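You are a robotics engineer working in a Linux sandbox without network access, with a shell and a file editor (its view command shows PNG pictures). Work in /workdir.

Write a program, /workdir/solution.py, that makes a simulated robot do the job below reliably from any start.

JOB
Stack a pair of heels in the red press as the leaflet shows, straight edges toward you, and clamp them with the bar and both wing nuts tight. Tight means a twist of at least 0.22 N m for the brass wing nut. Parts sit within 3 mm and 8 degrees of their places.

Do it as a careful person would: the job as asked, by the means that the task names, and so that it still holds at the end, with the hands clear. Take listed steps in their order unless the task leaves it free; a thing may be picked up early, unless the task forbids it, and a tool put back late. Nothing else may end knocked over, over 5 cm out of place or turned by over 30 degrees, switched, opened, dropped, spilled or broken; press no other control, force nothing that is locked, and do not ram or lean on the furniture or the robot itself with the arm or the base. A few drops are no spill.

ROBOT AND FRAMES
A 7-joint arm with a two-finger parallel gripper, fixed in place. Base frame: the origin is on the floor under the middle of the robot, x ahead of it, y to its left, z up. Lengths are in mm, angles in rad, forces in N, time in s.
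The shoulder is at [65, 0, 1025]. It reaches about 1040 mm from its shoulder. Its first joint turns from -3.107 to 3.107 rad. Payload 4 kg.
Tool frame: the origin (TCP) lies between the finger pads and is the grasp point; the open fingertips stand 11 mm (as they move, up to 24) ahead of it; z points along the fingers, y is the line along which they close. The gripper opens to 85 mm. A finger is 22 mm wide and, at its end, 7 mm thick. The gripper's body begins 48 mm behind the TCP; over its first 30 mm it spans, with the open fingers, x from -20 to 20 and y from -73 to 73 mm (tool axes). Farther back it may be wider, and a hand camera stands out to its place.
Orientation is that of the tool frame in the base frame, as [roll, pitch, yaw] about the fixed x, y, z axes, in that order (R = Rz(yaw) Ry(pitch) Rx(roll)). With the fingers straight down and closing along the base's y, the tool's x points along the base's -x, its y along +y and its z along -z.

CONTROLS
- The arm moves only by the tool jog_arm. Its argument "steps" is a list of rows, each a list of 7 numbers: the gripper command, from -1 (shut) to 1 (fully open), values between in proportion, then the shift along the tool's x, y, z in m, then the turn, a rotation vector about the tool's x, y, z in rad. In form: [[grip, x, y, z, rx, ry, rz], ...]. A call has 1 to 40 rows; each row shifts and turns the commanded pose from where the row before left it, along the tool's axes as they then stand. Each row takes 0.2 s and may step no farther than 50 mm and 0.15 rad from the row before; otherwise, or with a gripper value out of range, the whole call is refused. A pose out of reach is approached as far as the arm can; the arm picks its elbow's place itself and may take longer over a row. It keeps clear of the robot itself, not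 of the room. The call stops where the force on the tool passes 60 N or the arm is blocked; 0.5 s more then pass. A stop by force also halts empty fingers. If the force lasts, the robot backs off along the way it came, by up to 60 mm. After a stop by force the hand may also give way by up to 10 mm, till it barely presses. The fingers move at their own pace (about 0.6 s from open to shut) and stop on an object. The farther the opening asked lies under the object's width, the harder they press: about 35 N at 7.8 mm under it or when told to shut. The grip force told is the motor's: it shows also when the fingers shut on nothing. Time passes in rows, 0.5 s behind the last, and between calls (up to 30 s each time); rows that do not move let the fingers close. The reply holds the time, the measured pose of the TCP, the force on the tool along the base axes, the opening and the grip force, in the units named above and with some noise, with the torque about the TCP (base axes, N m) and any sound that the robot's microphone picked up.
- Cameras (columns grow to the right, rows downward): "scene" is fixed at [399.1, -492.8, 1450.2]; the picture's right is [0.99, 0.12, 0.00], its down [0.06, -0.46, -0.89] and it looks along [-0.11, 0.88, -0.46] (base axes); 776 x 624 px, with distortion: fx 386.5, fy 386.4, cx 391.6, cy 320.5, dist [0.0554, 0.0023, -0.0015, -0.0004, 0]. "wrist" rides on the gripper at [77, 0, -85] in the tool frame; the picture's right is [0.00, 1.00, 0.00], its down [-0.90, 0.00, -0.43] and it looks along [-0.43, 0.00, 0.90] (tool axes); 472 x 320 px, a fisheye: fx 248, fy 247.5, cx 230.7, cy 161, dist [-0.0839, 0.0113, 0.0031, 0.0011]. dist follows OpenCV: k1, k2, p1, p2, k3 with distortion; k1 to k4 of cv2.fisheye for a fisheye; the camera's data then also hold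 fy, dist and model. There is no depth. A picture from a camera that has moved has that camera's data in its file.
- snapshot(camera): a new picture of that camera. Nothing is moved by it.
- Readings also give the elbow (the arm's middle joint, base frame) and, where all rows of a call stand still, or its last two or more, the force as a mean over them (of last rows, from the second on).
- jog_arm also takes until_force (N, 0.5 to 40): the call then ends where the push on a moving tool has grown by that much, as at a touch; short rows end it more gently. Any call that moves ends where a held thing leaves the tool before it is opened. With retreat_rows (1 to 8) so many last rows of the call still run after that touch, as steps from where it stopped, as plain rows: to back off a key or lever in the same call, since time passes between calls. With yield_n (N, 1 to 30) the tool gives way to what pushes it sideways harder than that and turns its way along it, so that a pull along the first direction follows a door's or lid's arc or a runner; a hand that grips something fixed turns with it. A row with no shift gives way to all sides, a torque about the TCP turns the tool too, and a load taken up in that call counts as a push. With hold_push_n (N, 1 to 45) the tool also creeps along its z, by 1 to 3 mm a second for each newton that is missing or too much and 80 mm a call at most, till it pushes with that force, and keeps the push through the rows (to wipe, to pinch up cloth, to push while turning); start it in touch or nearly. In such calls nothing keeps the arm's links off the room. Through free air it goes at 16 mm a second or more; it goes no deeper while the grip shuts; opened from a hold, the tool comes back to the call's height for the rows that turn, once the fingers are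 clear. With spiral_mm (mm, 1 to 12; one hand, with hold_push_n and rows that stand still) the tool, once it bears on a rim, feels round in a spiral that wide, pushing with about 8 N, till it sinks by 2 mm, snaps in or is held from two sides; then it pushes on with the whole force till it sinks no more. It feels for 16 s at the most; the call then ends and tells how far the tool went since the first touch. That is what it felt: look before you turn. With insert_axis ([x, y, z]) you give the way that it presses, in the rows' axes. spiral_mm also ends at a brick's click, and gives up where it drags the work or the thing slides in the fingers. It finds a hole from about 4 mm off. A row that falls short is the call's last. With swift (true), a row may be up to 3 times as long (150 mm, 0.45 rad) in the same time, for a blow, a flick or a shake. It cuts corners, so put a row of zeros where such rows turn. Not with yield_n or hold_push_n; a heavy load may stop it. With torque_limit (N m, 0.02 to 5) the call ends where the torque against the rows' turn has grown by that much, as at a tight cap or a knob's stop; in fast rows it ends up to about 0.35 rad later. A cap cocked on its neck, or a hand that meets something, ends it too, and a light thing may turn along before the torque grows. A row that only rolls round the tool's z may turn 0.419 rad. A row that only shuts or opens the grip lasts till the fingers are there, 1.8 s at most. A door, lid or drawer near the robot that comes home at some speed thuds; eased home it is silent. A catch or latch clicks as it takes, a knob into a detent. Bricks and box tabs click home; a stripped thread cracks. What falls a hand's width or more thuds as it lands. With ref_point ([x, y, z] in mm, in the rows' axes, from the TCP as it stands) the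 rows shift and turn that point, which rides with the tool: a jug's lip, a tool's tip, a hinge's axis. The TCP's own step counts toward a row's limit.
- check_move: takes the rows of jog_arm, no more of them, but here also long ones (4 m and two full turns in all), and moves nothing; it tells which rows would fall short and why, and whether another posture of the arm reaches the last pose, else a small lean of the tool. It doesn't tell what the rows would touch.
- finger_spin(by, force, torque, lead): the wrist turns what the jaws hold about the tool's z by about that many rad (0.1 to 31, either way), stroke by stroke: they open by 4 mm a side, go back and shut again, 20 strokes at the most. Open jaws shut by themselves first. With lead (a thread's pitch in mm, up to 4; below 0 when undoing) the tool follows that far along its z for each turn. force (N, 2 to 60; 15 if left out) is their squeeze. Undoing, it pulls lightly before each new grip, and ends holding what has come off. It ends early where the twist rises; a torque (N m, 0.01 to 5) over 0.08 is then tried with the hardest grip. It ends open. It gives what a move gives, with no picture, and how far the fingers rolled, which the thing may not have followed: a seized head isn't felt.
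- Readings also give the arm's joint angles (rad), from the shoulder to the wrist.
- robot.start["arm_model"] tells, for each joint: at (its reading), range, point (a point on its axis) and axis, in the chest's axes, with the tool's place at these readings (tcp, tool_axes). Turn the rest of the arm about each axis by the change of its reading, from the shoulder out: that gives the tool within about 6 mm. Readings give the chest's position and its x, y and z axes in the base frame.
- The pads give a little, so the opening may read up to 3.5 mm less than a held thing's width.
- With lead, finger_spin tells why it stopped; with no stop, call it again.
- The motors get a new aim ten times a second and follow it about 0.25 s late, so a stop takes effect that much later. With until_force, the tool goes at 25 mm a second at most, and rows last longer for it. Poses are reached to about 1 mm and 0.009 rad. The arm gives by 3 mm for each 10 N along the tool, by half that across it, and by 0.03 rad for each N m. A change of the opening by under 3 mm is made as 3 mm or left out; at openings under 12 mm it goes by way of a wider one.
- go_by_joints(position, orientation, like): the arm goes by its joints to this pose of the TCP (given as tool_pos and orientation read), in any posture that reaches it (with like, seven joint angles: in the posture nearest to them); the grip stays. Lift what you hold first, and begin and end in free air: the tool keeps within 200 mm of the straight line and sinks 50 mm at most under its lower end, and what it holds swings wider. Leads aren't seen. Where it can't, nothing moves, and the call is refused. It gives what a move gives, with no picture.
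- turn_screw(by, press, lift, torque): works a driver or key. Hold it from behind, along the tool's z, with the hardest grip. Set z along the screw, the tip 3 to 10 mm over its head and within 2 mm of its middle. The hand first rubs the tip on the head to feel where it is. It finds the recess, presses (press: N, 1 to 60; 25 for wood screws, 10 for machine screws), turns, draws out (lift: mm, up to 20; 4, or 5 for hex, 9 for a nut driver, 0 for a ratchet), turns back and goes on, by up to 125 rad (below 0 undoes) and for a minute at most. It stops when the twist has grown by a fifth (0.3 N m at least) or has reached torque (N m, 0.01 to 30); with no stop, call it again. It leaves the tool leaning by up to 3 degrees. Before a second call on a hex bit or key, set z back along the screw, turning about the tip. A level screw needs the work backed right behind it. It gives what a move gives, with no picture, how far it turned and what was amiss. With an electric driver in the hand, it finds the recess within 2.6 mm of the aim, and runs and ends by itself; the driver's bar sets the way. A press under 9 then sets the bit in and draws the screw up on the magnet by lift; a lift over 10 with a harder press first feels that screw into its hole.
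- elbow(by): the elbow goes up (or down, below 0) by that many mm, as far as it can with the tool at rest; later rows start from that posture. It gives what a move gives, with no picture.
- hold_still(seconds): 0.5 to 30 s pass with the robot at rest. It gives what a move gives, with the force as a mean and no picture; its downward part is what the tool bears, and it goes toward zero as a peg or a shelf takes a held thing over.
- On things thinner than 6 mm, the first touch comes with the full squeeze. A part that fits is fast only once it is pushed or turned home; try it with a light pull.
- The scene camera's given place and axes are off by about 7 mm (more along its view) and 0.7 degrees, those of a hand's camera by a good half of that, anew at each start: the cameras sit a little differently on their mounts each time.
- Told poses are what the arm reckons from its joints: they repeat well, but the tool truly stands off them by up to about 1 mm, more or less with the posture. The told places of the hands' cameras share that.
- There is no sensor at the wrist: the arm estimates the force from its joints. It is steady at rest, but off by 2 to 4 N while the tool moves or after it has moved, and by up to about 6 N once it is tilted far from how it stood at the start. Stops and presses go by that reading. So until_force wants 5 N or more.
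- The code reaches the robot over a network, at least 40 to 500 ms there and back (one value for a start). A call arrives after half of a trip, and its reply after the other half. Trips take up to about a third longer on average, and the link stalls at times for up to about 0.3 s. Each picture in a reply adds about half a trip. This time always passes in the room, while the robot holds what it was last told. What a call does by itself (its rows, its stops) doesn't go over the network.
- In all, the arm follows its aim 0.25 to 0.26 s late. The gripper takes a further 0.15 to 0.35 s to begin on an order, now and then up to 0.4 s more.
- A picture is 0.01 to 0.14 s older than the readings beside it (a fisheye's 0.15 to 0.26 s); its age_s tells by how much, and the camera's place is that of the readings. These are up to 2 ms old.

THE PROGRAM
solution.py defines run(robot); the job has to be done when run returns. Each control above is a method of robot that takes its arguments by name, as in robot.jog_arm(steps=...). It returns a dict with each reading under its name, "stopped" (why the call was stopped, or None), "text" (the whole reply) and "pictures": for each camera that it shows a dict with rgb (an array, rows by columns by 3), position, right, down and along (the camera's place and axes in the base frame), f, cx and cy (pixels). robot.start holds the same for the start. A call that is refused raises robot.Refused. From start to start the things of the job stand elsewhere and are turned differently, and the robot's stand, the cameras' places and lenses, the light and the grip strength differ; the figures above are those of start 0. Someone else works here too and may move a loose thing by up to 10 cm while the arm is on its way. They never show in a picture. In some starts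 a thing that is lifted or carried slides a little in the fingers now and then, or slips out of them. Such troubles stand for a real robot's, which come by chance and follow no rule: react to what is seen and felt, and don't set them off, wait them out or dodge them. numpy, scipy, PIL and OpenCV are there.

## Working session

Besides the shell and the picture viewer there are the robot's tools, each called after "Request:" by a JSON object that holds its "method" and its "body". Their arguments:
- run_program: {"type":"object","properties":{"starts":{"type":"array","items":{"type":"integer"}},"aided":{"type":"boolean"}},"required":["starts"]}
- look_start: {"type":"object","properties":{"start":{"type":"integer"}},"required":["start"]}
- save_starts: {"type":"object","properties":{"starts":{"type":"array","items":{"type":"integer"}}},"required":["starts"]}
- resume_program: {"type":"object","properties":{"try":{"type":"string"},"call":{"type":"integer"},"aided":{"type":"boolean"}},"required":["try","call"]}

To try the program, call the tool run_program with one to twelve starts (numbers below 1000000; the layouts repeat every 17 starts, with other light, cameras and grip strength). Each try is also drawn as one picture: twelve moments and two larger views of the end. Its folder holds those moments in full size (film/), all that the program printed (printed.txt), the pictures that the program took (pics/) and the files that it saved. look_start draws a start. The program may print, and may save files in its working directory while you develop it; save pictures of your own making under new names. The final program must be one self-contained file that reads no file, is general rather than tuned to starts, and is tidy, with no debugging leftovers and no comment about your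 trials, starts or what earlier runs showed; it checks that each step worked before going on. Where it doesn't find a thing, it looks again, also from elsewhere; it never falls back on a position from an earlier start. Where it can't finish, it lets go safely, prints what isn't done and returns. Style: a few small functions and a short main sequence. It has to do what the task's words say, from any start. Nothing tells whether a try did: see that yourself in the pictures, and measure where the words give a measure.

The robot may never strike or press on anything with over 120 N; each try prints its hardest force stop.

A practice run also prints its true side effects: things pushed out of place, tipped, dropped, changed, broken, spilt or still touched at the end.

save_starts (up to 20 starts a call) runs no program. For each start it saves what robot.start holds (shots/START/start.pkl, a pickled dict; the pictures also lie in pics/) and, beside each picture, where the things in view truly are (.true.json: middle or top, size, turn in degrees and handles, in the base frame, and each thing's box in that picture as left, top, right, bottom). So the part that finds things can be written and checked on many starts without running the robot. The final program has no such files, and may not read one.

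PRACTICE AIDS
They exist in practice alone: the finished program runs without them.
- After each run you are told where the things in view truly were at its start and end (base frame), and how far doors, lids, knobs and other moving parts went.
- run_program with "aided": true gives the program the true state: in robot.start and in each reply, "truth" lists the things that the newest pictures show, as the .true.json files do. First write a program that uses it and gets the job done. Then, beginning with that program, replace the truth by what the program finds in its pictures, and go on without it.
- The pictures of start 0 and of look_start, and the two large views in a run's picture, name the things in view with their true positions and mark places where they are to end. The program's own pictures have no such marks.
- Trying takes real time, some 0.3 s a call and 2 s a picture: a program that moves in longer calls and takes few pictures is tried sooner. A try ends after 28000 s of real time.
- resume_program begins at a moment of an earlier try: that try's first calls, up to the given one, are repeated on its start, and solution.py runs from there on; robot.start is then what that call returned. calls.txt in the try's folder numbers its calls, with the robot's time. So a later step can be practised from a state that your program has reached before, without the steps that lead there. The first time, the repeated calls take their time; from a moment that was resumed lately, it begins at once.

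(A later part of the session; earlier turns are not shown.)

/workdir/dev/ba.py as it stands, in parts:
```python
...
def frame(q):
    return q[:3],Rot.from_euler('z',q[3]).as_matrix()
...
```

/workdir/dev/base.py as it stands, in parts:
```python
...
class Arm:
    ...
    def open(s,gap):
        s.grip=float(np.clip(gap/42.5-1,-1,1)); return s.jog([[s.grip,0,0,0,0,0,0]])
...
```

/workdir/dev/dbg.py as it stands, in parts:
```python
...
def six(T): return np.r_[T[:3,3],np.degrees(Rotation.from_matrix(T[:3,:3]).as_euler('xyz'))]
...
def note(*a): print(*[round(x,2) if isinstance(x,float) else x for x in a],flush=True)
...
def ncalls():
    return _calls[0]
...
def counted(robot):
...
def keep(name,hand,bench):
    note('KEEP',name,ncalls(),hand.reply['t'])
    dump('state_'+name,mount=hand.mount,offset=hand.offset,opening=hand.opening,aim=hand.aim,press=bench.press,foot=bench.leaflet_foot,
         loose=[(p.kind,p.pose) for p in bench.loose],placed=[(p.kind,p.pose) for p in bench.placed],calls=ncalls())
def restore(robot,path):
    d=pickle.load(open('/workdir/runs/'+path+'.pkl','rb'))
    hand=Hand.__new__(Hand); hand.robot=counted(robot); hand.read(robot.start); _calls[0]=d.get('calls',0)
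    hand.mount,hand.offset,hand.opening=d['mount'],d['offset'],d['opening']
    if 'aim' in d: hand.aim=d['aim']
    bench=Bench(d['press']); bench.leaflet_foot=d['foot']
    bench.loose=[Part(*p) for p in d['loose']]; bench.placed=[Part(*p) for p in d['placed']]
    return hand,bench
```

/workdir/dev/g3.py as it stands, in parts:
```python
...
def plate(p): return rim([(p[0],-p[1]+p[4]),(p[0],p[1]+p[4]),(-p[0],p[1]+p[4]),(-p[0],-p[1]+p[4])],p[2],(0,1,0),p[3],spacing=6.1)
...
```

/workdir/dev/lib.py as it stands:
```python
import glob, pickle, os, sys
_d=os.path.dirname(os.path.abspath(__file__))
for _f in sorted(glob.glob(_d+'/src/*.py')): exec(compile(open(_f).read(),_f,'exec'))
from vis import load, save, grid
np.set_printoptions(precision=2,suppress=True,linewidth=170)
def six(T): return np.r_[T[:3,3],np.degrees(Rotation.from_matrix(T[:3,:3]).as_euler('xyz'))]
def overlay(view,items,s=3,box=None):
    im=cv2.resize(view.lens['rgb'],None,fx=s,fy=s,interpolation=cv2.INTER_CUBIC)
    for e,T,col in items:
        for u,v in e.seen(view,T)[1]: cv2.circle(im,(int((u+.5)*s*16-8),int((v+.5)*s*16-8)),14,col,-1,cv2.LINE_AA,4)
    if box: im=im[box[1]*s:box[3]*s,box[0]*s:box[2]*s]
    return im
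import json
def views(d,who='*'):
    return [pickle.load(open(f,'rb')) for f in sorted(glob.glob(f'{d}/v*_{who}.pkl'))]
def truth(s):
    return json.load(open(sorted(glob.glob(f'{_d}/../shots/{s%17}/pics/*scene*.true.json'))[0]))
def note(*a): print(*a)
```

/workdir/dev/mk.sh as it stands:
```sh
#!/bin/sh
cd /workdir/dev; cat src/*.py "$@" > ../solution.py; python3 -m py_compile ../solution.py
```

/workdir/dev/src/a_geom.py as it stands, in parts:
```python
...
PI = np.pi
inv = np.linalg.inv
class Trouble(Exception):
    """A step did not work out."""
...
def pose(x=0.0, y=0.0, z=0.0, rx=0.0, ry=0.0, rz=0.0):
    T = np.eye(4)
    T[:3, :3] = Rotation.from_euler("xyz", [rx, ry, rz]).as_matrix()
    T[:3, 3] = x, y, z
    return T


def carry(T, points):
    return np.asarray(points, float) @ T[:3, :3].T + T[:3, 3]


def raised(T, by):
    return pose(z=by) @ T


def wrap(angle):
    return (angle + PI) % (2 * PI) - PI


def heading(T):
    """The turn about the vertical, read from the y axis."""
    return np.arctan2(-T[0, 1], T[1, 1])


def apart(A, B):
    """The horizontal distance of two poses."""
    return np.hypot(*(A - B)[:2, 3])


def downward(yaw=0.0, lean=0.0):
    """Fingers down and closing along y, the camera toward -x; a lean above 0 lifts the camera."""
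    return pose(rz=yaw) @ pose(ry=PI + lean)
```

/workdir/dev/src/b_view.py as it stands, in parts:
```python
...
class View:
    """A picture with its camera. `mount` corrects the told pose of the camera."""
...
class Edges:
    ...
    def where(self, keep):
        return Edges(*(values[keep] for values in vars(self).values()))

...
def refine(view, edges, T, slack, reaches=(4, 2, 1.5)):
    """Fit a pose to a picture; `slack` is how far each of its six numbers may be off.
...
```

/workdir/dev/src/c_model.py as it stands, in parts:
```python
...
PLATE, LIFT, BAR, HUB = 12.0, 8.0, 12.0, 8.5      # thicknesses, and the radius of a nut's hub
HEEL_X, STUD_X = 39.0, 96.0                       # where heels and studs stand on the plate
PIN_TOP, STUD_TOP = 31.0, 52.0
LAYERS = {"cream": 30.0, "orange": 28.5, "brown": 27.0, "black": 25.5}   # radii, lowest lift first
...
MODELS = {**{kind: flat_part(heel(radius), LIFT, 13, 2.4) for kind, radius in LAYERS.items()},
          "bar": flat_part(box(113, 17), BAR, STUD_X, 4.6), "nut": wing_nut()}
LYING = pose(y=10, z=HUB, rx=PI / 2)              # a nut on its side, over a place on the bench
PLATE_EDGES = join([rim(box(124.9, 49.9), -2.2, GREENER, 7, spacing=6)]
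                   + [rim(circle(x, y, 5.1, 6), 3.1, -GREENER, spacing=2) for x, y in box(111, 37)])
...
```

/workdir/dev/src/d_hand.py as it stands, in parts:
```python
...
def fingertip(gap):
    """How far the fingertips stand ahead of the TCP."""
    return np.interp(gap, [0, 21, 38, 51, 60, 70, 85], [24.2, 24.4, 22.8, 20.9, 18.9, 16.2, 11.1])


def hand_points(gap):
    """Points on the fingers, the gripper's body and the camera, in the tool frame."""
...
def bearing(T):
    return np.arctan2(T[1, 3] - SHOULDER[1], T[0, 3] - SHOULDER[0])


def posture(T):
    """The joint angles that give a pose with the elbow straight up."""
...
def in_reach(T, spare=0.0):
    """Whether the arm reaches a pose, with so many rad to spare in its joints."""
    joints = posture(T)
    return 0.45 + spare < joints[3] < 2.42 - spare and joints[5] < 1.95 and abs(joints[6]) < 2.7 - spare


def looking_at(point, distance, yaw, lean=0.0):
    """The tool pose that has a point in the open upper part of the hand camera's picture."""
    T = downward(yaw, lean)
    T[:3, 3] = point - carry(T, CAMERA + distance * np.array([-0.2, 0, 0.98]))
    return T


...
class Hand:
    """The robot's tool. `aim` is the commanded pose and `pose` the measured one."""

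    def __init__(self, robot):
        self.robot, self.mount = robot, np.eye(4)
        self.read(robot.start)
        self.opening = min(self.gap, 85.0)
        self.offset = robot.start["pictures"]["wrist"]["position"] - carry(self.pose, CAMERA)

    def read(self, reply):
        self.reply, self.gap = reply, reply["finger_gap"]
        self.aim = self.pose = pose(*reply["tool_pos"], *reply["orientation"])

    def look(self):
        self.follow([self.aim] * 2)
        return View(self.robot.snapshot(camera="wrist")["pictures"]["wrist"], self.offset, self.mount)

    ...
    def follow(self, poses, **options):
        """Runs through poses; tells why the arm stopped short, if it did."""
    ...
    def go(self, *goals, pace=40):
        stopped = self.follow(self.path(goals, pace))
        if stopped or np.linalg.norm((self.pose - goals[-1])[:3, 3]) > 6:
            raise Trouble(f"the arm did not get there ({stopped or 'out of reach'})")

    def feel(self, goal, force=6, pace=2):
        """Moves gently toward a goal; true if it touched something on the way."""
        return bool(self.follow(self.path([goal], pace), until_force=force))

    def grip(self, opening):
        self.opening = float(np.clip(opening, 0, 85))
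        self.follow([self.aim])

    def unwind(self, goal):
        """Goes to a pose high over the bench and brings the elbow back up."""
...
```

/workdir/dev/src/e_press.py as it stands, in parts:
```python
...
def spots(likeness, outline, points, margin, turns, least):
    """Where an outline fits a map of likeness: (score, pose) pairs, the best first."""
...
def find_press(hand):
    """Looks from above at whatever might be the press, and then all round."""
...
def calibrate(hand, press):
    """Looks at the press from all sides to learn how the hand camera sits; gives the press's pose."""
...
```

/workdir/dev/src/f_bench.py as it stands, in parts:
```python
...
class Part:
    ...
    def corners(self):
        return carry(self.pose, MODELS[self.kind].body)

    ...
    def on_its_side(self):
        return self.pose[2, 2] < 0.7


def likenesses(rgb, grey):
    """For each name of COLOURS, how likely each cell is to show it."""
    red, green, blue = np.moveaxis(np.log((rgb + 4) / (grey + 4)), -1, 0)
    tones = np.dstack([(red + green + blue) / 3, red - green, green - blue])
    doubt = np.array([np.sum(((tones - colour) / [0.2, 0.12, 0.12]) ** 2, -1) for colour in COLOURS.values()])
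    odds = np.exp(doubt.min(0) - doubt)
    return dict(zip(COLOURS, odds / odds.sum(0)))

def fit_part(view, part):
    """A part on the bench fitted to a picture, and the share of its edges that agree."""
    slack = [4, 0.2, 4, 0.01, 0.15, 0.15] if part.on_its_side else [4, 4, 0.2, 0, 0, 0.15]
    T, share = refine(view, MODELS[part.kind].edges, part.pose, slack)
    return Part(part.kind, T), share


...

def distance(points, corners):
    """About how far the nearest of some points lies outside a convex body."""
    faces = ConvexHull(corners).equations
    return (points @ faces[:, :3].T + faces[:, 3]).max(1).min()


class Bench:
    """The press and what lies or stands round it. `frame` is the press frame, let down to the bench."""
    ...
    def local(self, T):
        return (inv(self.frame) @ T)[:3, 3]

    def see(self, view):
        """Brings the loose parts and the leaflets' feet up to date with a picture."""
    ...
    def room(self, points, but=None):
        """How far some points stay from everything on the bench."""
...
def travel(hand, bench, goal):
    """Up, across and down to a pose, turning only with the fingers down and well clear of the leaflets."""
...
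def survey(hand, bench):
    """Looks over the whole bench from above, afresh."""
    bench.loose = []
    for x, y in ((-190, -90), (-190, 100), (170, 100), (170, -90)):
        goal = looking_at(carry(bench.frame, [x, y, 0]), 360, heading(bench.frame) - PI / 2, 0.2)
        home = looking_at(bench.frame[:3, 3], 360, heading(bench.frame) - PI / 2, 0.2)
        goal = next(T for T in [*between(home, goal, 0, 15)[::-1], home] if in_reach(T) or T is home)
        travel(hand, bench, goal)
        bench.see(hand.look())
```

```bash
cd /workdir/dev && cp -r src /tmp/src_old && python3 - <<'E'
p='src/f_bench.py'; s=open(p).read()
s=s.replace('''        return self.pose[2, 2] < 0.7

''','''        return self.pose[2, 2] < 0.7

    @property
    def place(self):
        """The level frame right under it."""
        middle = carry(self.pose, [0, 0, 10 * self.on_its_side])
        return pose(*middle[:2], self.corners[:, 2].min(), rz=np.arctan2(self.pose[1, 0], self.pose[0, 0]))

''',1)
a=s.index('def fit_part'); b=s.index('def distance')
s=s[:a]+'''def fit_part(view, kind, guesses):
    """The best fit of a part that rests on the bench, and the share of its edges that agree."""
    def fit(guess):
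        slack = [4, 0.2, 4, 0.01, 0.15, 0.1] if guess[2, 2] < 0.7 else [4, 4, 0.2, 0, 0, 0.15]
        return refine(view, MODELS[kind].edges, guess, slack)

    T, share = max(map(fit, guesses), key=lambda found: found[1])
    return Part(kind, T), share


def lying_at(place):
    """A nut on its side lies level or has rolled onto one of its wings."""
    return [place @ LYING @ pose(rz=roll) for roll in (0, -0.37, 0.37)]


def sight(view, kind, likeness, points):
    """The parts of a kind that a picture shows on the bench."""
    turns = np.arange(0, PI, PI / 45) if kind == "bar" else np.arange(0, 2 * PI, PI / 12)
    for _, spot in spots(likeness, MODELS[kind].outline, points, 8, turns, 0.25 if kind == "nut" else 0.35)[:4]:
        guesses = [raised(spot, -LIFT) @ pose(rz=turn) for turn in ([0] if kind == "bar" else [0, 0.3, -0.3, PI])]
        if kind == "nut":
            guesses = [T for place in guesses for T in (place @ pose(y=2), *lying_at(place))]
        part, share = fit_part(view, kind, guesses)
        if share > 0.6:
            yield part


'''+s[b:]
s=s.replace('''    bench.loose = []
    for x, y in''','''    bench.loose, hand.opening = [], 85
    for x, y in''')
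s+='''

def withdraw(hand, bench):
    """Goes high over the press, with the elbow up."""
    home = looking_at(carry(bench.frame, [0, -40, 0]), 330, bearing(bench.frame) + PI, 0.2)
    travel(hand, bench, home)
    hand.unwind(home)
'''
open(p,'w').write(s)
p='src/d_hand.py'; s=open(p).read()
s=s.replace('''    """The robot's tool. `aim` is the commanded pose and `pose` the measured one."""

    def __init__(self, robot):
        self.robot, self.mount = robot, np.eye(4)
''','''    """The robot's tool. `aim` is the commanded pose and `pose` the measured one.

    `load` is the part that it holds, posed in the tool frame, and `taken_at` where it took it.
    """

    def __init__(self, robot):
        self.robot, self.mount, self.load, self.taken_at = robot, np.eye(4), None, None
''')
open(p,'w').write(s)
p='dbg.py'; s=open(p).read()
s=s.replace("hand.robot=counted(robot); hand.read(robot.start)","hand.robot=counted(robot); hand.load=Part(*d['load']) if d.get('load') else None; hand.taken_at=d.get('taken_at'); hand.read(robot.start)")
s=s.replace("calls=ncalls())","calls=ncalls(),load=hand.load and (hand.load.kind,hand.load.pose),taken_at=hand.taken_at)")
open(p,'w').write(s)
E
cat > src/g_handle.py <<'E'


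# ---------------------------------------------------------------- taking and putting down

@dataclass
class Grasp:
    """A way to hold a part. The pads meet it round `at`, in the level frame under the part."""
    at: tuple
    yaw: float
    width: float
    lean: float = 0.0
    height: float = 1.0      # of the fingers' lowest corner
    play: float = 10.0       # how much wider the jaws come down
    follow: float = 0.0      # the share of a lying nut's roll that the hand takes on

    def tool(self, part):
        T = pose(ry=-self.follow * part.pose[2, 0]) @ downward(self.yaw, self.lean)
        T[:2, 3] = self.at - carry(T, [-np.clip(14 * self.lean, -7, 7), 0, fingertip(self.width) - 4])[:2]
        T[2, 3] = self.height - carry(T, hand_points(self.width))[:, 2].min()
        return part.place @ T


BY_WING_TIPS = Grasp((0, -7), PI / 2, 38, height=-0.5, play=7, follow=0.55)
BY_HUB = Grasp((0, 0), 0, 2 * HUB, height=2.5)


def square_grasp(kind, yaw):
    """The grasp with which a lift or the bar goes into the press."""
    if kind == "bar":
        return Grasp((-9 * np.cos(yaw), 0), yaw, 34, height=2)
    return Grasp((0, (LAYERS[kind] - 25) / 2), yaw, LAYERS[kind] + 29)


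def wanted_grasps(part, side):
    """The grasps that get a part on its way to one side of the press."""
    if part.kind == "nut":
        return [BY_WING_TIPS] if part.on_its_side else [BY_HUB, replace(BY_HUB, yaw=PI)]
    yaws = (0, PI) if part.kind == "bar" else [PI * (side > 0)]
    return [replace(square_grasp(part.kind, yaw), play=play) for play in (10, 6) for yaw in yaws]


def any_grasps(part):
    """All the grasps that will do to move a part, the surest first."""
    if part.kind == "bar":
        grasps = [Grasp((0, 0), 0, 34, height=2)]
    elif part.kind == "nut" and part.on_its_side:
        grasps = [replace(BY_WING_TIPS, at=(0, -4.5)), Grasp((0, 0), 0, 20)]
    elif part.kind == "nut":
        grasps = [BY_HUB, Grasp((0, 0), PI / 2, 38, height=6)]
    else:
        radius = LAYERS[part.kind]
        corner = np.hypot(0.936 * radius, 29)
        grasps = [square_grasp(part.kind, 0), Grasp((0, -2), PI / 2, 2 * radius)]
        for side in (-1, 1):
            way = np.array([side * 0.936 * radius, -29]) / corner
            grasps += [Grasp([0, 2] + way * (corner - radius) / 2, np.arctan2(way[0], -way[1]), corner + radius)]
    return [replace(grasp, yaw=grasp.yaw + turn, lean=lean, play=play)
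            for lean, play, grasp, turn in product((0, 0.3, -0.3, 0.55, 0.8, 1.0), (10, 5), grasps, (0, PI))]


def workable(bench, grasp, part, but, spare=0.0):
    """Whether the arm reaches a grasp and the hand finds room there."""
    T = grasp.tool(part)
    return (in_reach(T, spare) and in_reach(raised(T, 110), spare)
            and bench.room(carry(T, hand_points(grasp.width + grasp.play)), but) > 1.5)


def lowest(hand):
    return carry(hand.pose, hand_points(hand.gap))[:, 2].min()


def close_in(hand, bench, part, grasp):
    """Comes down over a part, looking at it on the way; false if things no longer lie as planned."""
    hand.opening = grasp.width + grasp.play
    travel(hand, bench, raised(grasp.tool(part), 105))
    bench.loose.remove(part)
    bench.see(hand.look())
    same = [seen for seen in bench.loose if seen.kind == part.kind and apart(seen.place, part.place) < 20
            and seen.on_its_side == part.on_its_side]
    if not same:
        note("not there", part.kind)
        return False
    turn = wrap(heading(same[0].place) - heading(part.place))
    either_way = part.kind in ("bar", "nut") and not part.on_its_side
    part.pose = same[0].pose @ pose(rz=PI * (either_way and abs(turn) > PI / 2))
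    bench.loose[bench.loose.index(same[0])] = part
    if not workable(bench, grasp, part, part):
        note("not workable", part.kind)
        return False
    travel(hand, bench, raised(grasp.tool(part), 105))
    hand.go(raised(grasp.tool(part), 30))
    seen, share = fit_part(hand.look(), part.kind, lying_at(part.place) if part.on_its_side else [part.pose])
    note("near", part.kind, share, six(inv(part.pose) @ seen.pose))
    part.pose = seen.pose
    return share > 0.45


def take(hand, bench, part, grasp):
    """Picks a part off the bench; false if it has to be planned anew."""
    if not close_in(hand, bench, part, grasp):
        return False
    goal = grasp.tool(part)
    hand.go(raised(goal, 20))
    touched = hand.feel(raised(goal, -14), pace=3)
    level = lowest(hand) - part.place[2, 3]
    if not touched or level > 3.5:
        raise Trouble(f"the fingers did not come down beside the {part.kind} part")
    hand.go(raised(goal, level + 0.3))
    hand.grip(0)
    note("took", part.kind, "level", level, "gap", hand.gap, grasp.width, "at", bench.local(part.place)[:2], hand.reply["t"])
    bench.loose.remove(part)
    if abs(hand.gap - grasp.width) > 4.5:
        hand.grip(grasp.width + grasp.play)
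        raise Trouble(f"the {part.kind} part is not in the fingers")
    hand.load, hand.taken_at = Part(part.kind, inv(hand.pose) @ raised(part.pose, level + 0.3)), hand.pose
    hand.load.pose[1, 3] = (inv(goal) @ part.pose)[1, 3]
    return True


def let_go(hand, by=12):
    """Opens the jaws by so much and rises; gives the part as it was left."""
    part = Part(hand.load.kind, hand.pose @ hand.load.pose)
    hand.load = None
    hand.grip(hand.gap + by)
    hand.go(raised(hand.aim, 45))
    return part


def put_down(hand, bench, goal):
    travel(hand, bench, raised(goal, 25))
    hand.feel(raised(goal, -8), pace=3)
    bench.loose.append(let_go(hand))


def free_places(bench, near):
    """Places on the bench, the nearest to a pose first."""
    xs, ys = np.arange(-240, 241, 30), np.arange(-170, 111, 35)
    return sorted((bench.frame @ pose(x, y) for x, y in product(xs, ys)), key=lambda place: apart(place, near))


def shift(hand, bench, part, wanted):
    """Moves a part to where the wanted grasp can be had; false if it cannot be taken."""
    here = part.place
    for grasp in (grasp for grasp in any_grasps(part) if workable(bench, grasp, part, part)):
        for place, turn in product(free_places(bench, here), sorted(np.arange(-PI, PI, PI / 6), key=abs)):
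            moved = Part(part.kind, pose(*place[:3, 3], rz=heading(here) + turn) @ inv(here) @ part.pose)
            if (all(workable(bench, replace(g, play=25), moved, part, 0.3) for g in (grasp, wanted))
                    and bench.room(moved.corners, part) > 25):
                note("shift", part.kind, "yaw", grasp.yaw, "w", grasp.width, "lean", grasp.lean, bench.local(here)[:2], bench.local(place)[:2], turn)
                if take(hand, bench, part, grasp):
                    put_down(hand, bench, moved.place @ inv(part.place) @ hand.taken_at)
                return True
    return False


def fetch(hand, bench, kind, side):
    """Takes a part of a kind with a wanted grasp, moving it first if need be."""
    for _ in range(8):
        parts = sorted((part for part in bench.loose if part.kind == kind),
                       key=lambda part: (part.on_its_side, apart(part.pose, bench.frame)))
        plan = next(((part, grasp) for part in parts for grasp in wanted_grasps(part, side)
                     if workable(bench, grasp, part, part)), None)
        if plan and take(hand, bench, *plan):
            return
        if not plan and not any(shift(hand, bench, part, wanted_grasps(part, side)[0]) for part in parts):
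            break
    raise Trouble(f"no {kind} part was found that can be taken")


# ---------------------------------------------------------------- into the press

def see_plate(view, bench, side):
    """The press's pose by one end of its plate."""
    edges = PLATE_EDGES.where(side * PLATE_EDGES.points[:, 0] > 20)
    press, share = refine(view, edges, bench.press, [2, 2, 1, 0.002, 0.002, 0.005])
    if share < 0.4:
        raise Trouble("the press is not seen well")
    return press


def line_up(hand, bench, seat, height):
    """Brings the load right over its seat (press frame) by looking at both; gives the seat's pose."""
    load, as_taken = hand.load, hand.load.pose
    target, lag = bench.press @ seat, np.zeros(2)
    travel(hand, bench, raised(target, height + 25 - seat[2, 3]) @ inv(as_taken))
    for clearance in (14, 4, 4, 4, 4):
        goal = pose(*lag) @ raised(target, height + clearance - seat[2, 3]) @ inv(load.pose)
        hand.go(raised(goal, 4), goal)
        view, lag = hand.look(), (goal - hand.pose)[:2, 3]
        target = see_plate(view, bench, np.sign(bench.local(view.pose)[0])) @ seat
        T, share = refine(view, MODELS[load.kind].edges, hand.pose @ as_taken, [3, 1, 0.7, 0.02, 0.05, 0.05], (6, 3, 1.5))
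        off = inv(target) @ T
        note(" line_up", share, "slip", six(inv(hand.pose @ as_taken) @ T), "off", six(off), "lag", lag)
        if share < 0.45:
            raise Trouble(f"the {load.kind} part is not seen well in the fingers")
        load.pose = inv(hand.pose) @ T
        if clearance < 5 and np.hypot(*off[:2, 3]) < 0.6 and abs(heading(off)) < 0.015:
            break
    return target


def facing_seat(hand, x, z, side):
    """A seat for a load that may go either way round, such that the camera stands out to one side."""
    turn = heading(downward(PI * (side > 0)) @ hand.load.pose)
    return pose(x, 0, z, rz=PI * round(turn / PI))


def stack(hand, bench, kind, side):
    """Slides a lift down its two pins, or the bar down the studs."""
    fetch(hand, bench, kind, side)
    if kind == "bar":
        seat, top = facing_seat(hand, 0, len(LAYERS) * LIFT, side), STUD_TOP
    else:
        seat, top = pose(side * HEEL_X, 0, list(LAYERS).index(kind) * LIFT), PIN_TOP
    for _ in range(2):
        target = line_up(hand, bench, seat, top)
        hand.feel(raised(hand.aim, seat[2, 3] - top - 12), force=10)
        off = inv(target) @ hand.pose @ hand.load.pose
        note("down", kind, side, six(off), hand.reply["wrist_force"], hand.reply["t"])
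        if abs(off[2, 3]) < 3:
            bench.placed.append(let_go(hand))
            return
    raise Trouble(f"the {kind} part did not slide down to its seat")
E
cat > src/h_nuts.py <<'E'


# ---------------------------------------------------------------- the wing nuts

BAR_TOP, PITCH = len(LAYERS) * LIFT + BAR, 1.25
TIGHT = 0.65        # N m as read: the 0.22 asked for, with a margin for the reading's error
TIP_UP = 1.2        # the hand's lean when it sets a nut on its foot


def stand_up(hand, bench):
    """Tips the hand over and sets a nut, held by its wing tips, on its foot."""
    for place, yaw in product(free_places(bench, bench.frame @ pose(y=-140)), (0, PI)):
        T = downward(heading(bench.frame) + yaw, TIP_UP)
        T[:3, 3] = place[:3, 3] - (T @ hand.load.pose)[:3, 3] + [0, 0, 3]
        if (in_reach(T) and in_reach(raised(T, 110)) and abs(posture(T)[4]) < 1.8
                and bench.room(carry(T, hand_points(60))) > 20):
            break
    else:
        raise Trouble("there is no room to stand a nut up")
    over = raised(T, 125 - bench.local(T)[2])
    level = pose(*over[:3, 3]) @ downward(heading(T))
    travel(hand, bench, level)
    hand.go(over, raised(T, 15))
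    hand.feel(raised(T, -10), force=5)
    note("stand", bench.local(place)[:2], yaw, six(inv(place) @ hand.pose @ hand.load.pose), hand.reply["t"])
    foot = (hand.pose @ hand.load.pose)[:2, 3]
    bench.loose.append(Part("nut", pose(*foot, place[2, 3], rz=heading(let_go(hand, 18).place))))
    hand.go(over, level)


def wind(hand, axis, by, step, **options):
    """Turns the hand clockwise about an upright axis; tells why it stopped short, if it did."""
    count, axis = int(abs(by) / step) + 1, pose(*axis[:3, 3])
    return hand.follow([axis @ pose(rz=-by * (i + 1) / count) @ inv(axis) @ hand.aim for i in range(count)], **options)


def start_nut(hand, bench, side):
    """Sets a nut on a stud, turns it under a light push and pulls to see that the thread has caught."""
    for _ in range(4):
        fetch(hand, bench, "nut", side)
        if not Part("nut", hand.pose @ hand.load.pose).on_its_side:
            break
        stand_up(hand, bench)
    else:
        raise Trouble("no nut stays on its foot")
    for wind_back in (False, True, True):
        stud = line_up(hand, bench, facing_seat(hand, side * STUD_X, BAR_TOP, side), STUD_TOP)
        if wind_back:
            wind(hand, stud, hand.reply["joint angles"][6] - 2.3, 0.14)
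        hand.feel(raised(hand.aim, -14), pace=1)
        note("touch", six(inv(stud) @ hand.pose @ hand.load.pose), hand.reply["joint angles"])
        stopped = wind(hand, stud, np.clip(hand.reply["joint angles"][6] + 2.6, 0.5, 5), 0.14, hold_push_n=6, torque_limit=0.6)
        note("wound", six(inv(stud) @ hand.pose @ hand.load.pose), hand.reply["joint angles"], hand.reply["torque"], stopped)
        if hand.feel(raised(hand.aim, 9), force=9, pace=1):
            note("caught", six(inv(stud) @ hand.pose @ hand.load.pose), hand.reply["wrist_force"], hand.reply["t"])
            bench.placed.append(let_go(hand, 30))
            return
    raise Trouble("the nut's thread did not catch")


def over_stud(press, side, yaw, up=0.0):
    """The tool pose in which the pads lie round the hub of a nut on a stud."""
    return pose(*carry(press, [side * STUD_X, 0, BAR_TOP + 3 + fingertip(2 * HUB) + up])) @ downward(yaw)


def see_nut(hand, bench, side):
    """Looks at a stud; gives the press's pose and that of the nut in the press frame."""
    hand.opening = 60
    travel(hand, bench, over_stud(bench.press, side, heading(bench.press) + PI * (side > 0), 35))
    view = hand.look()
    press = see_plate(view, bench, side)
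    T, share = max((refine(view, MODELS["nut"].edges, press @ pose(side * STUD_X, 0, z, rz=turn), [0.3, 0.3, 3, 0, 0, 0.2])
                    for z in (BAR_TOP + 1, BAR_TOP + 5) for turn in np.arange(0, PI, PI / 10)), key=lambda fit: fit[1])
    note("nut", side, share, six(inv(press) @ T), hand.reply["t"])
    if share < 0.5:
        raise Trouble("no nut is seen on the stud")
    return press, inv(press) @ T


def turn_nut(hand, press, side, nut, by, step):
    """Turns a nut by its hub and wings, stroke by stroke; true once it resists as a tight one does."""
    yaw = min(heading(press @ nut) + np.array([0, PI]), key=lambda yaw: abs(posture(over_stud(press, side, yaw))[6]))
    hand.opening = 48
    hand.go(over_stud(press, side, yaw, 30))
    if hand.feel(over_stud(press, side, yaw), force=12, pace=5):
        raise Trouble("the fingers did not come down beside the nut")
    hand.grip(0)
    twist = 0.0
    for _ in range(40):
        if by < 0.1 or twist > TIGHT:
            break
        if posture(hand.aim)[6] < 0.3 - PI / 2:
            hand.grip(48)
            hand.go(over_stud(press, side, heading(hand.pose)))
            wind(hand, hand.aim, -PI, 0.41)
            hand.grip(0)
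        if not 12 < hand.gap < 24:
            raise Trouble("the nut is not between the fingers")
        before = heading(hand.pose)
        wind(hand, hand.aim, min(by, posture(hand.aim)[6] + PI / 2), step, torque_limit=TIGHT + 0.05 - max(twist, 0))
        stopped = hand.reply["stopped"]
        hand.follow([hand.aim] * 3)
        by, twist = by - (before - heading(hand.pose) + 1) % (2 * PI) + 1, hand.reply["torque"][2]
        note(" stroke", by, twist, hand.gap, hand.reply["wrist_force"], np.round(hand.reply["joint angles"], 1)[[2, 6]], (stopped or "")[:40])
    hand.grip(48)
    hand.go(raised(hand.aim, 40))
    return twist > TIGHT


def run_down(hand, bench, side):
    """Spins a nut down till it all but touches the bar."""
    for _ in range(4):
        press, nut = see_nut(hand, bench, side)
        if nut[2, 3] < BAR_TOP + 0.7:
            return
        if turn_nut(hand, press, side, nut, (nut[2, 3] - BAR_TOP) / PITCH * 2 * PI, 0.3) and nut[2, 3] < BAR_TOP + 2:
            return
    raise Trouble("the nut does not run down")


def tighten(hand, bench, side):
    press, nut = see_nut(hand, bench, side)
    if not turn_nut(hand, press, side, nut, 6 * PI, 0.07) or see_nut(hand, bench, side)[1][2, 3] > BAR_TOP + 2:
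        raise Trouble("the nut does not come tight on the bar")
E
cat > src/i_main.py <<'E'


# ---------------------------------------------------------------- the job

def clear_hand(hand, bench):
    """Puts back what is still in the fingers and gets the hand out of the way."""
    if hand.load and hand.gap > 2:
        put_down(hand, bench, hand.taken_at)
    hand.load = None
    hand.grip(max(hand.gap + 10, 48))
    withdraw(hand, bench)


def insist(step, hand, bench, *details):
    """Does a step; after a trouble it frees the hand, looks over the bench anew and tries again."""
    for tries_left in range(4, -1, -1):
        try:
            if abs(hand.reply["joint angles"][2]) > 0.6:
                withdraw(hand, bench)
            return step(hand, bench, *details)
        except Trouble as trouble:
            print(f"{step.__name__} {details}: {trouble}")
            keep(f"trouble{ncalls()}", hand, bench)
            clear_hand(hand, bench)
            if not tries_left:
                raise
            survey(hand, bench)


SIDES = (-1, 1)
STEPS = ([(stack, kind, side) for kind in LAYERS for side in SIDES] + [(stack, "bar", -1)]
         + [(step, side) for side in SIDES for step in (start_nut, run_down)] + [(tighten, side) for side in SIDES])


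def run(robot):
    hand, to_do = Hand(counted(robot)), list(STEPS)
    try:
        bench = Bench(calibrate(hand, find_press(hand)))
        survey(hand, bench)
        note([(p.kind, *bench.local(p.place)[:2].round().astype(int).tolist()) for p in bench.loose])
        while to_do:
            keep(f"step{len(STEPS) - len(to_do)}", hand, bench)
            insist(to_do[0][0], hand, bench, *to_do[0][1:])
            to_do.pop(0)
        withdraw(hand, bench)
        print("Done: both heels are stacked and clamped.")
    except Trouble as trouble:
        print(f"Stopped, as {trouble}. Not done:", [(step.__name__, *details) for step, *details in to_do])
E
cat > t11.py <<'E'
from lib import *
import time
for run,st,names in (('022_start0','022_start0/state_two',['v005_run','v006_run']),('021_start0','022_start0/state_two',['v001_run']),('010_start0','022_start0/state_two',None)):
    d=pickle.load(open(f'../runs/{st}.pkl','rb'))
    fs=[f'../runs/{run}/{n}.pkl' for n in names] if names else sorted(glob.glob(f'../runs/{run}/v*.pkl'))
    for f in fs:
        v=load(f); view=View(v['pic'],v['offset'],v['mount']); b=Bench(d['press']); t=time.time(); b.see(view)
        print(f[8:],round(time.time()-t,1),[(p.kind,six(inv(b.frame)@p.pose).round(0).tolist(),round(fit_part(view,p.kind,[p.pose])[1],2)) for p in b.loose])
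E
python3 t11.py; ./mk.sh dbg.py
```

```text
022_start0/v005_run.pkl 0.8 [('nut', [-64.0, -133.0, -0.0, 0.0, 0.0, -96.0], np.float64(0.74))]
022_start0/v006_run.pkl 0.8 [('nut', [-64.0, -133.0, -0.0, 0.0, 0.0, -96.0], np.float64(0.91))]
021_start0/v001_run.pkl 0.8 [('nut', [-240.0, -5.0, 7.0, 89.0, 20.0, -167.0], np.float64(0.84))]
010_start0/v001_close_in.pkl 0.8 [('bar', [-122.0, -177.0, -0.0, 0.0, 0.0, 0.0], np.float64(0.95)), ('nut', [26.0, -163.0, 8.0, 90.0, -4.0, 100.0], np.float64(0.78))]
010_start0/v002_close_in.pkl 0.6 [('bar', [-136.0, -177.0, -0.0, 0.0, 0.0, 0.0], np.float64(0.88))]
010_start0/v003_line_up.pkl 0.8 [('nut', [25.0, -163.0, 8.0, 90.0, -2.0, 99.0], np.float64(0.83))]
010_start0/v004_line_up.pkl 0.8 [('nut', [25.0, -162.0, 8.0, 90.0, -3.0, 98.0], np.float64(0.77))]
010_start0/v005_line_up.pkl 0.7 [('nut', [25.0, -163.0, 8.0, 90.0, -2.0, 100.0], np.float64(0.77))]
010_start0/v006_line_up.pkl 0.8 [('nut', [25.0, -163.0, 8.0, 90.0, -3.0, 98.0], np.float64(0.78))]
010_start0/v007_run.pkl 0.5 []
010_start0/v008_close_in.pkl 0.8 [('nut', [25.0, -162.0, 8.0, 90.0, 1.0, 95.0], np.float64(0.9))]
010_start0/v009_close_in.pkl 0.8 [('nut', [24.0, -162.0, 7.0, 89.0, 4.0, 98.0], np.float64(0.88))]
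010_start0/v010_stand_up.pkl 0.8 []
010_start0/v011_stand_up.pkl 0.8 []
010_start0/v012_stand_up.pkl 0.7 [('nut', [-60.0, -135.0, -0.0, 0.0, 0.0, 90.0], np.float64(0.86))]
010_start0/v013_run.pkl 0.7 []
```

Request:
{"method": "run_program", "body": {"starts": [0,1,2]}}

```text
start 0: the program ran to its end; ended at 1527 s after 955 calls; force stops 0; side effects: none; picture: runs/025_start0/film.png
truly, at the start (base frame, mm): cream heel lift middle [359.0, 610.0, 744.0], turned 32.0 degrees; cream heel lift middle [689.0, 320.0, 744.0], turned -67.0 degrees; orange heel lift middle [581.0, 270.0, 744.0], turned 87.0 degrees; orange heel lift middle [206.0, 557.0, 744.0], turned -143.0 degrees; brown heel lift middle [290.0, 518.0, 744.0], turned 142.0 degrees; brown heel lift middle [491.0, 234.0, 744.0], turned -126.0 degrees; black top piece middle [554.0, 471.0, 744.0], turned 30.0 degrees; black top piece middle [165.0, 683.0, 744.0], turned 61.0 degrees; press bar middle [222.0, 402.0, 746.0], turned 135.0 degrees; brass wing nut middle [218.0, 740.0, 748.0], turned 147.0 degrees; brass wing nut middle [345.0, 302.0, 748.0], turned 51.0 degrees; red lasting pin middle [32.0, 736.0, 764.0], turned -45.0 degrees; red lasting pin middle [9.0, 759.0, 764.0], turned -45.0 degrees; red lasting pin middle [56.0, 761.0, 764.0], turned -45.0 degrees; red lasting pin middle [-14.0, 781.0, 764.0], turned -45.0 degrees; red lasting pin middle [34.0, 783.0, 764.0], turned -45.0 degrees
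truly, at the end (base frame, mm): cream heel lift middle [407.0, 470.0, 756.0], turned -45.0 degrees; cream heel lift middle [463.0, 415.0, 756.0], turned -45.0 degrees; orange heel lift middle [407.0, 469.0, 764.0], turned -45.0 degrees; orange heel lift middle [463.0, 415.0, 764.0], turned -46.0 degrees; brown heel lift middle [407.0, 469.0, 772.0], turned -46.0 degrees; brown heel lift middle [462.0, 413.0, 772.0], turned -45.0 degrees; black top piece middle [406.0, 469.0, 780.0], turned -45.0 degrees; black top piece middle [462.0, 413.0, 780.0], turned -45.0 degrees; press bar middle [432.0, 441.0, 790.0], turned 135.0 degrees; brass wing nut middle [501.0, 373.0, 806.0], turned -41.0 degrees; brass wing nut middle [365.0, 508.0, 806.0], turned -27.0 degrees; heel leaflet middle [644.0, 628.0, 873.0], turned -46.0 degrees
the torque grew by the
 stroke 17.72 0.45 15.8 [-0.8, 0.8, 1.8] [-0.9  0.9] stopped in row 2: the torque grew by the
 stroke 17.71 0.34 15.8 [-0.6, 0.9, 1.4] [-0.9  0.9] stopped in row 2: the torque grew by the
 stroke 17.68 0.14 15.8 [-0.7, 0.1, 1.2] [-0.9  0.9] stopped in row 3: the torque grew by the
 stroke 17.66 0.34 15.8 [-1.0, 0.1, 2.4] [-0.9  0.8] stopped in row 2: the torque grew by the
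 stroke 17.65 0.16 15.8 [-1.1, 0.5, 0.9] [-0.9  0.8] stopped in row 2: the torque grew by the
 stroke 17.63 0.41 15.8 [0.2, 0.2, 2.2] [-0.9  0.8] stopped in row 2: the torque grew by the
 stroke 17.6 0.62 16.5 [0.0, 1.0, 1.8] [-0.9  0.8] stopped in row 3: the torque grew by the
 stroke 17.61 0.55 15.8 [0.1, 1.1, 2.8] [-0.9  0.8] stopped in row 2: the torque grew by the
 stroke 17.61 0.35 15.8 [0.9, 0.7, 2.2] [-0.9  0.8] stopped in row 2: the torque grew by the
 stroke 17.61 0.36 15.8 [0.4, -0.8, 2.7] [-0.8  0.8] stopped in row 2: the torque grew by the
 stroke 17.6 0.49 15.8 [-0.2, -0.5, 3.7] [-0.8  0.8] stopped in row 2: the torque grew by the
 stroke 17.6 0.26 15.8 [-0.4, 0.4, 2.2] [-0.8  0.8] stopped in row 2: the torque grew by the
tighten (1,): the nut does not come tight on the bar
KEEP trouble897 897 1437.1
nut 1 0.84 [95.92 -0.04 43.34  0.    0.    8.2 ] 1468.0
 stroke 18.35 0.51 16.5 [0.5, -1.0, 1.8] [-0.9  0.8] stopped in row 9: the torque grew by the
 stroke 18.35 0.49 15.8 [-0.1, -0.1, 2.0] [-0.9  0.8] stopped in row 2: the torque grew by the
 stroke 18.34 0.48 15.8 [-0.3, -1.4, 3.2] [-0.9  0.8] stopped in row 2: the torque grew by the
 stroke 18.33 0.4 15.8 [0.1, -0.7, 2.4] [-0.9  0.8] stopped in row 2: the torque grew by the
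 stroke 18.33 0.41 15.8 [2.0, -0.7, 1.8] [-0.9  0.8] stopped in row 2: the torque grew by the
 stroke 18.32 0.62 16.5 [0.2, -0.5, 1.4] [-0.9  0.8] stopped in row 2: the torque grew by the
 stroke 18.32 0.2 15.8 [0.3, 0.2, 1.1] [-0.9  0.8] stopped in row 2: the torque grew by the
 stroke 18.3 0.51 15.8 [0.2, 0.5, 0.6] [-0.9  0.7] stopped in row 3: the torque grew by the
 stroke 18.31 0.32 15.8 [0.1, 0.5, 1.0] [-0.9  0.8] stopped in row 2: the torque grew by the
 stroke 18.3 0.2 15.8 [0.3, -0.4, 1.6] [-0.8  0.8] stopped in row 2: the torque grew by the
 stroke 18.29 0.6 16.5 [0.4, -1.4, 1.6] [-0.8  0.7] stopped in row 2: the torque grew by the
 stroke 18.29 0.67 15.8 [0.6, -1.6, 1.5] [-0.8  0.7] stopped in row 2: the torque grew by the
nut 1 0.82 [95.92 -0.05 43.32  0.    0.    4.4 ] 1518.0
Done: both heels are stacked and clamped.

start 1: the program ran to its end; ended at 586 s after 354 calls; force stops 0; side effects: none; picture: runs/025_start1/film.png
truly, at the start (base frame, mm): cream heel lift middle [280.0, 457.0, 744.0], turned 15.0 degrees; cream heel lift middle [501.0, 158.0, 744.0], turned -153.0 degrees; orange heel lift middle [359.0, 328.0, 744.0], turned 46.0 degrees; orange heel lift middle [193.0, 548.0, 744.0], turned 84.0 degrees; brown heel lift middle [185.0, 397.0, 744.0], turned -105.0 degrees; brown heel lift middle [733.0, 232.0, 744.0], turned 29.0 degrees; black top piece middle [641.0, 289.0, 744.0], turned 154.0 degrees; black top piece middle [538.0, 415.0, 744.0], turned -8.0 degrees; press bar middle [299.0, 262.0, 746.0], turned -48.0 degrees; brass wing nut middle [368.0, 534.0, 748.0], turned -127.0 degrees; brass wing nut middle [541.0, 261.0, 748.0], turned 142.0 degrees
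truly, at the end (base frame, mm): 
own cream 1 [ 0.19  0.16  0.82  0.16  0.05 -0.49] [0.5, -1.3, 1.1] 261.9
KEEP step2 165 264.1
shift orange yaw 3.14 w 57.5 lean 0 [-21.37 -81.41] [-180.  -65.] 1.57
near orange 0.97 [ 0.01 -0.08 -0.07  0.    0.   -0.03]
took orange level -0.21 gap 57.6 57.5 at [-21.69 -81.48] 281.1
near orange 0.97 [-0.07  0.08 -0.05  0.    0.    0.16]
took orange level -0.28 gap 57.2 57.5 at [-180.52  -64.61] 309.2
stack ('orange', -1): the arm did not get there (stopped in row 24: the held thing left the tool; the commanded pose is now the measured one)
KEEP trouble192 192 314.3
not there orange
shift orange yaw 3.14 w 57.5 lean 0 [-294.05  -42.96] [-240.  -30.] 0.52
near orange 0.97 [-0.1   0.05 -0.1   0.    0.   -0.25]
took orange level -0.1 gap 57.6 57.5 at [-294.55  -42.71] 370.5
stack ('orange', -1): the arm did not get there (stopped in row 13: the held thing left the tool; the commanded pose is now the measured one)
KEEP trouble227 227 373.9
not there orange
near orange 1.0 [-0.19 -0.15 -0.04  0.    0.    0.03]
took orange level -0.34 gap 57.2 57.5 at [-240.79  -25.47] 428.2
 line_up 0.91 slip [ 0.05  0.3  -0.26 -0.08  0.17 -0.11] off [-0.58  0.87 36.91 -0.26 -0.06 -0.09] lag [ 0.18 -0.75]
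 line_up 0.93 slip [ 0.39  0.64 -0.23 -0.06  0.09 -0.13] off [-0.43 -0.71 27.4  -0.24 -0.03 -0.17] lag [ 1.11 -0.76]
 line_up 0.96 slip [ 0.46  0.22 -0.35 -0.05  0.03  0.01] off [ 0.44  0.17 27.25 -0.22 -0.08  0.  ] lag [ 0.36 -0.63]
down orange -1 [ 0.51  0.52  0.15 -0.22 -0.08  0.  ] [-0.6, 0.7, 2.9] 446.9
KEEP step3 274 448.9
stack ('orange', 1): no orange part was found that can be taken
KEEP trouble274 274 448.9
not there orange
stack ('orange', 1): no orange part was found that can be taken
KEEP trouble293 293 481.9
not there orange
stack ('orange', 1): no orange part was found that can be taken
KEEP trouble312 312 516.2
shift orange yaw 0 w 57.5 lean 0 [-81.37 -78.7 ] [-180.  -65.] -0.52
not there orange
stack ('orange', 1): no orange part was found that can be taken
KEEP trouble331 331 548.4
shift orange yaw 0 w 57.5 lean 0 [-81.57 -78.56] [-180.  -65.] -0.52
not there orange
stack ('orange', 1): no orange part was found that can be taken
KEEP trouble350 350 578.7
Stopped, as no orange part was found that can be taken. Not done: [('stack', 'orange', 1), ('stack', 'brown', -1), ('stack', 'brown', 1), ('stack', 'black', -1), ('stack', 'black', 1), ('stack', 'bar', -1), ('start_nut', -1), ('run_down', -1), ('start_nut', 1), ('run_down', 1), ('tighten', -1), ('tighten', 1)]

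start 2: the program ran to its end; ended at 2090 s after 1188 calls; force stops 0; side effects: none; picture: runs/025_start2/film.png
truly, at the start (base frame, mm): cream heel lift middle [374.0, 636.0, 744.0], turned 67.0 degrees; cream heel lift middle [420.0, 204.0, 744.0], turned -8.0 degrees; orange heel lift middle [640.0, 387.0, 744.0], turned -90.0 degrees; orange heel lift middle [214.0, 627.0, 744.0], turned 142.0 degrees; brown heel lift middle [279.0, 683.0, 744.0], turned -48.0 degrees; brown heel lift middle [509.0, 282.0, 744.0], turned 117.0 degrees; black top piece middle [567.0, 446.0, 744.0], turned -11.0 degrees; black top piece middle [106.0, 730.0, 744.0], turned 124.0 degrees; press bar middle [186.0, 514.0, 746.0], turned -43.0 degrees; brass wing nut middle [459.0, 398.0, 748.0], turned -62.0 degrees; brass wing nut middle [362.0, 337.0, 748.0], turned -80.0 degrees
truly, at the end (base frame, mm): cream heel lift middle [392.0, 485.0, 756.0], turned -45.0 degrees; cream heel lift middle [337.0, 541.0, 756.0], turned -45.0 degrees; orange heel lift middle [391.0, 485.0, 764.0], turned -45.0 degrees; orange heel lift middle [337.0, 540.0, 764.0], turned -45.0 degrees; brown heel lift middle [391.0, 485.0, 772.0], turned -45.0 degrees; brown heel lift middle [335.0, 539.0, 772.0], turned -45.0 degrees; black top piece middle [335.0, 539.0, 780.0], turned -45.0 degrees; black top piece middle [391.0, 484.0, 780.0], turned -45.0 degrees; press bar middle [362.0, 511.0, 790.0], turned -45.0 degrees; brass wing nut middle [431.0, 443.0, 806.0], turned -45.0 degrees; brass wing nut middle [295.0, 579.0, 806.0], turned -56.0 degrees; heel leaflet middle [535.0, 706.0, 873.0], turned -42.0 degrees
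08 1108 1955.3
nut 1 0.84 [95.9   0.05 43.14  0.    0.    4.59] 1991.8
 stroke 18.34 0.27 16.5 [1.4, -2.0, 1.7] [-0.3  0.8] stopped in row 9: the torque grew by the
 stroke 18.32 0.32 16.8 [3.3, 0.1, -0.2] [-0.3  0.8] stopped in row 3: the torque grew by the
 stroke 18.3 0.48 16.8 [0.0, 0.6, 2.2] [-0.3  0.8] stopped in row 2: the torque grew by the
 stroke 18.31 0.28 16.5 [1.2, -0.7, 1.4] [-0.3  0.8] stopped in row 2: the torque grew by the
 stroke 18.3 0.38 16.5 [0.2, 1.3, 0.8] [-0.3  0.8] stopped in row 2: the torque grew by the
 stroke 18.29 0.32 16.8 [0.1, 3.0, 0.8] [-0.3  0.8] stopped in row 3: the torque grew by the
 stroke 18.28 0.28 16.5 [0.1, 1.2, 3.2] [-0.3  0.8] stopped in row 2: the torque grew by the
 stroke 18.27 0.17 16.5 [0.7, 0.5, 2.0] [-0.3  0.8] stopped in row 2: the torque grew by the
 stroke 18.26 0.33 16.5 [0.8, 3.0, 2.9] [-0.3  0.8] stopped in row 2: the torque grew by the
 stroke 18.26 0.21 16.5 [1.3, -1.0, 2.8] [-0.3  0.8] stopped in row 2: the torque grew by the
 stroke 18.26 0.33 16.8 [1.5, -0.9, 4.0] [-0.3  0.8] stopped in row 2: the torque grew by the
 stroke 18.25 0.4 16.8 [2.4, -0.7, 2.3] [-0.3  0.8] stopped in row 3: the torque grew by the
 stroke 18.25 0.57 16.8 [1.4, -0.7, -0.1] [-0.3  0.8] stopped in row 2: the torque grew by the
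 stroke 18.26 0.2 16.5 [0.1, -1.2, -0.4] [-0.3  0.8] stopped in row 1: the torque grew by the
 stroke 18.26 0.32 16.8 [-1.1, -0.4, 1.2] [-0.3  0.8] stopped in row 2: the torque grew by the
 stroke 18.25 0.46 16.8 [0.8, -0.5, 2.6] [-0.3  0.8] stopped in row 2: the torque grew by the
 stroke 18.26 0.34 16.5 [1.3, 0.0, 1.4] [-0.3  0.8] stopped in row 2: the torque grew by the
 stroke 18.25 0.42 16.8 [0.4, 1.2, 1.4] [-0.3  0.8] stopped in row 2: the torque grew by the
 stroke 18.25 0.6 16.8 [0.3, 1.4, 2.0] [-0.3  0.8] stopped in row 2: the torque grew by the
 stroke 18.26 0.28 16.5 [1.2, 0.8, 1.4] [-0.3  0.8] stopped in row 2: the torque grew by the
 stroke 18.25 0.5 16.8 [0.2, 0.3, 1.8] [-0.3  0.8] stopped in row 2: the torque grew by the
 stroke 18.25 0.42 16.8 [2.0, -1.8, 3.8] [-0.3  0.8] stopped in row 2: the torque grew by the
 stroke 18.26 0.32 16.5 [0.3, 0.7, 3.4] [-0.3  0.8] stopped in row 2: the torque grew by the
 stroke 18.26 0.22 16.8 [0.9, 0.3, 1.1] [-0.3  0.8] stopped in row 3: the torque grew by the
 stroke 18.24 0.7 17.1 [0.0, 1.2, 1.3] [-0.3  0.7] stopped in row 3: the torque grew by the
nut 1 0.8 [95.92  0.1  43.08  0.    0.   -0.04] 2081.0
Done: both heels are stacked and clamped.
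```

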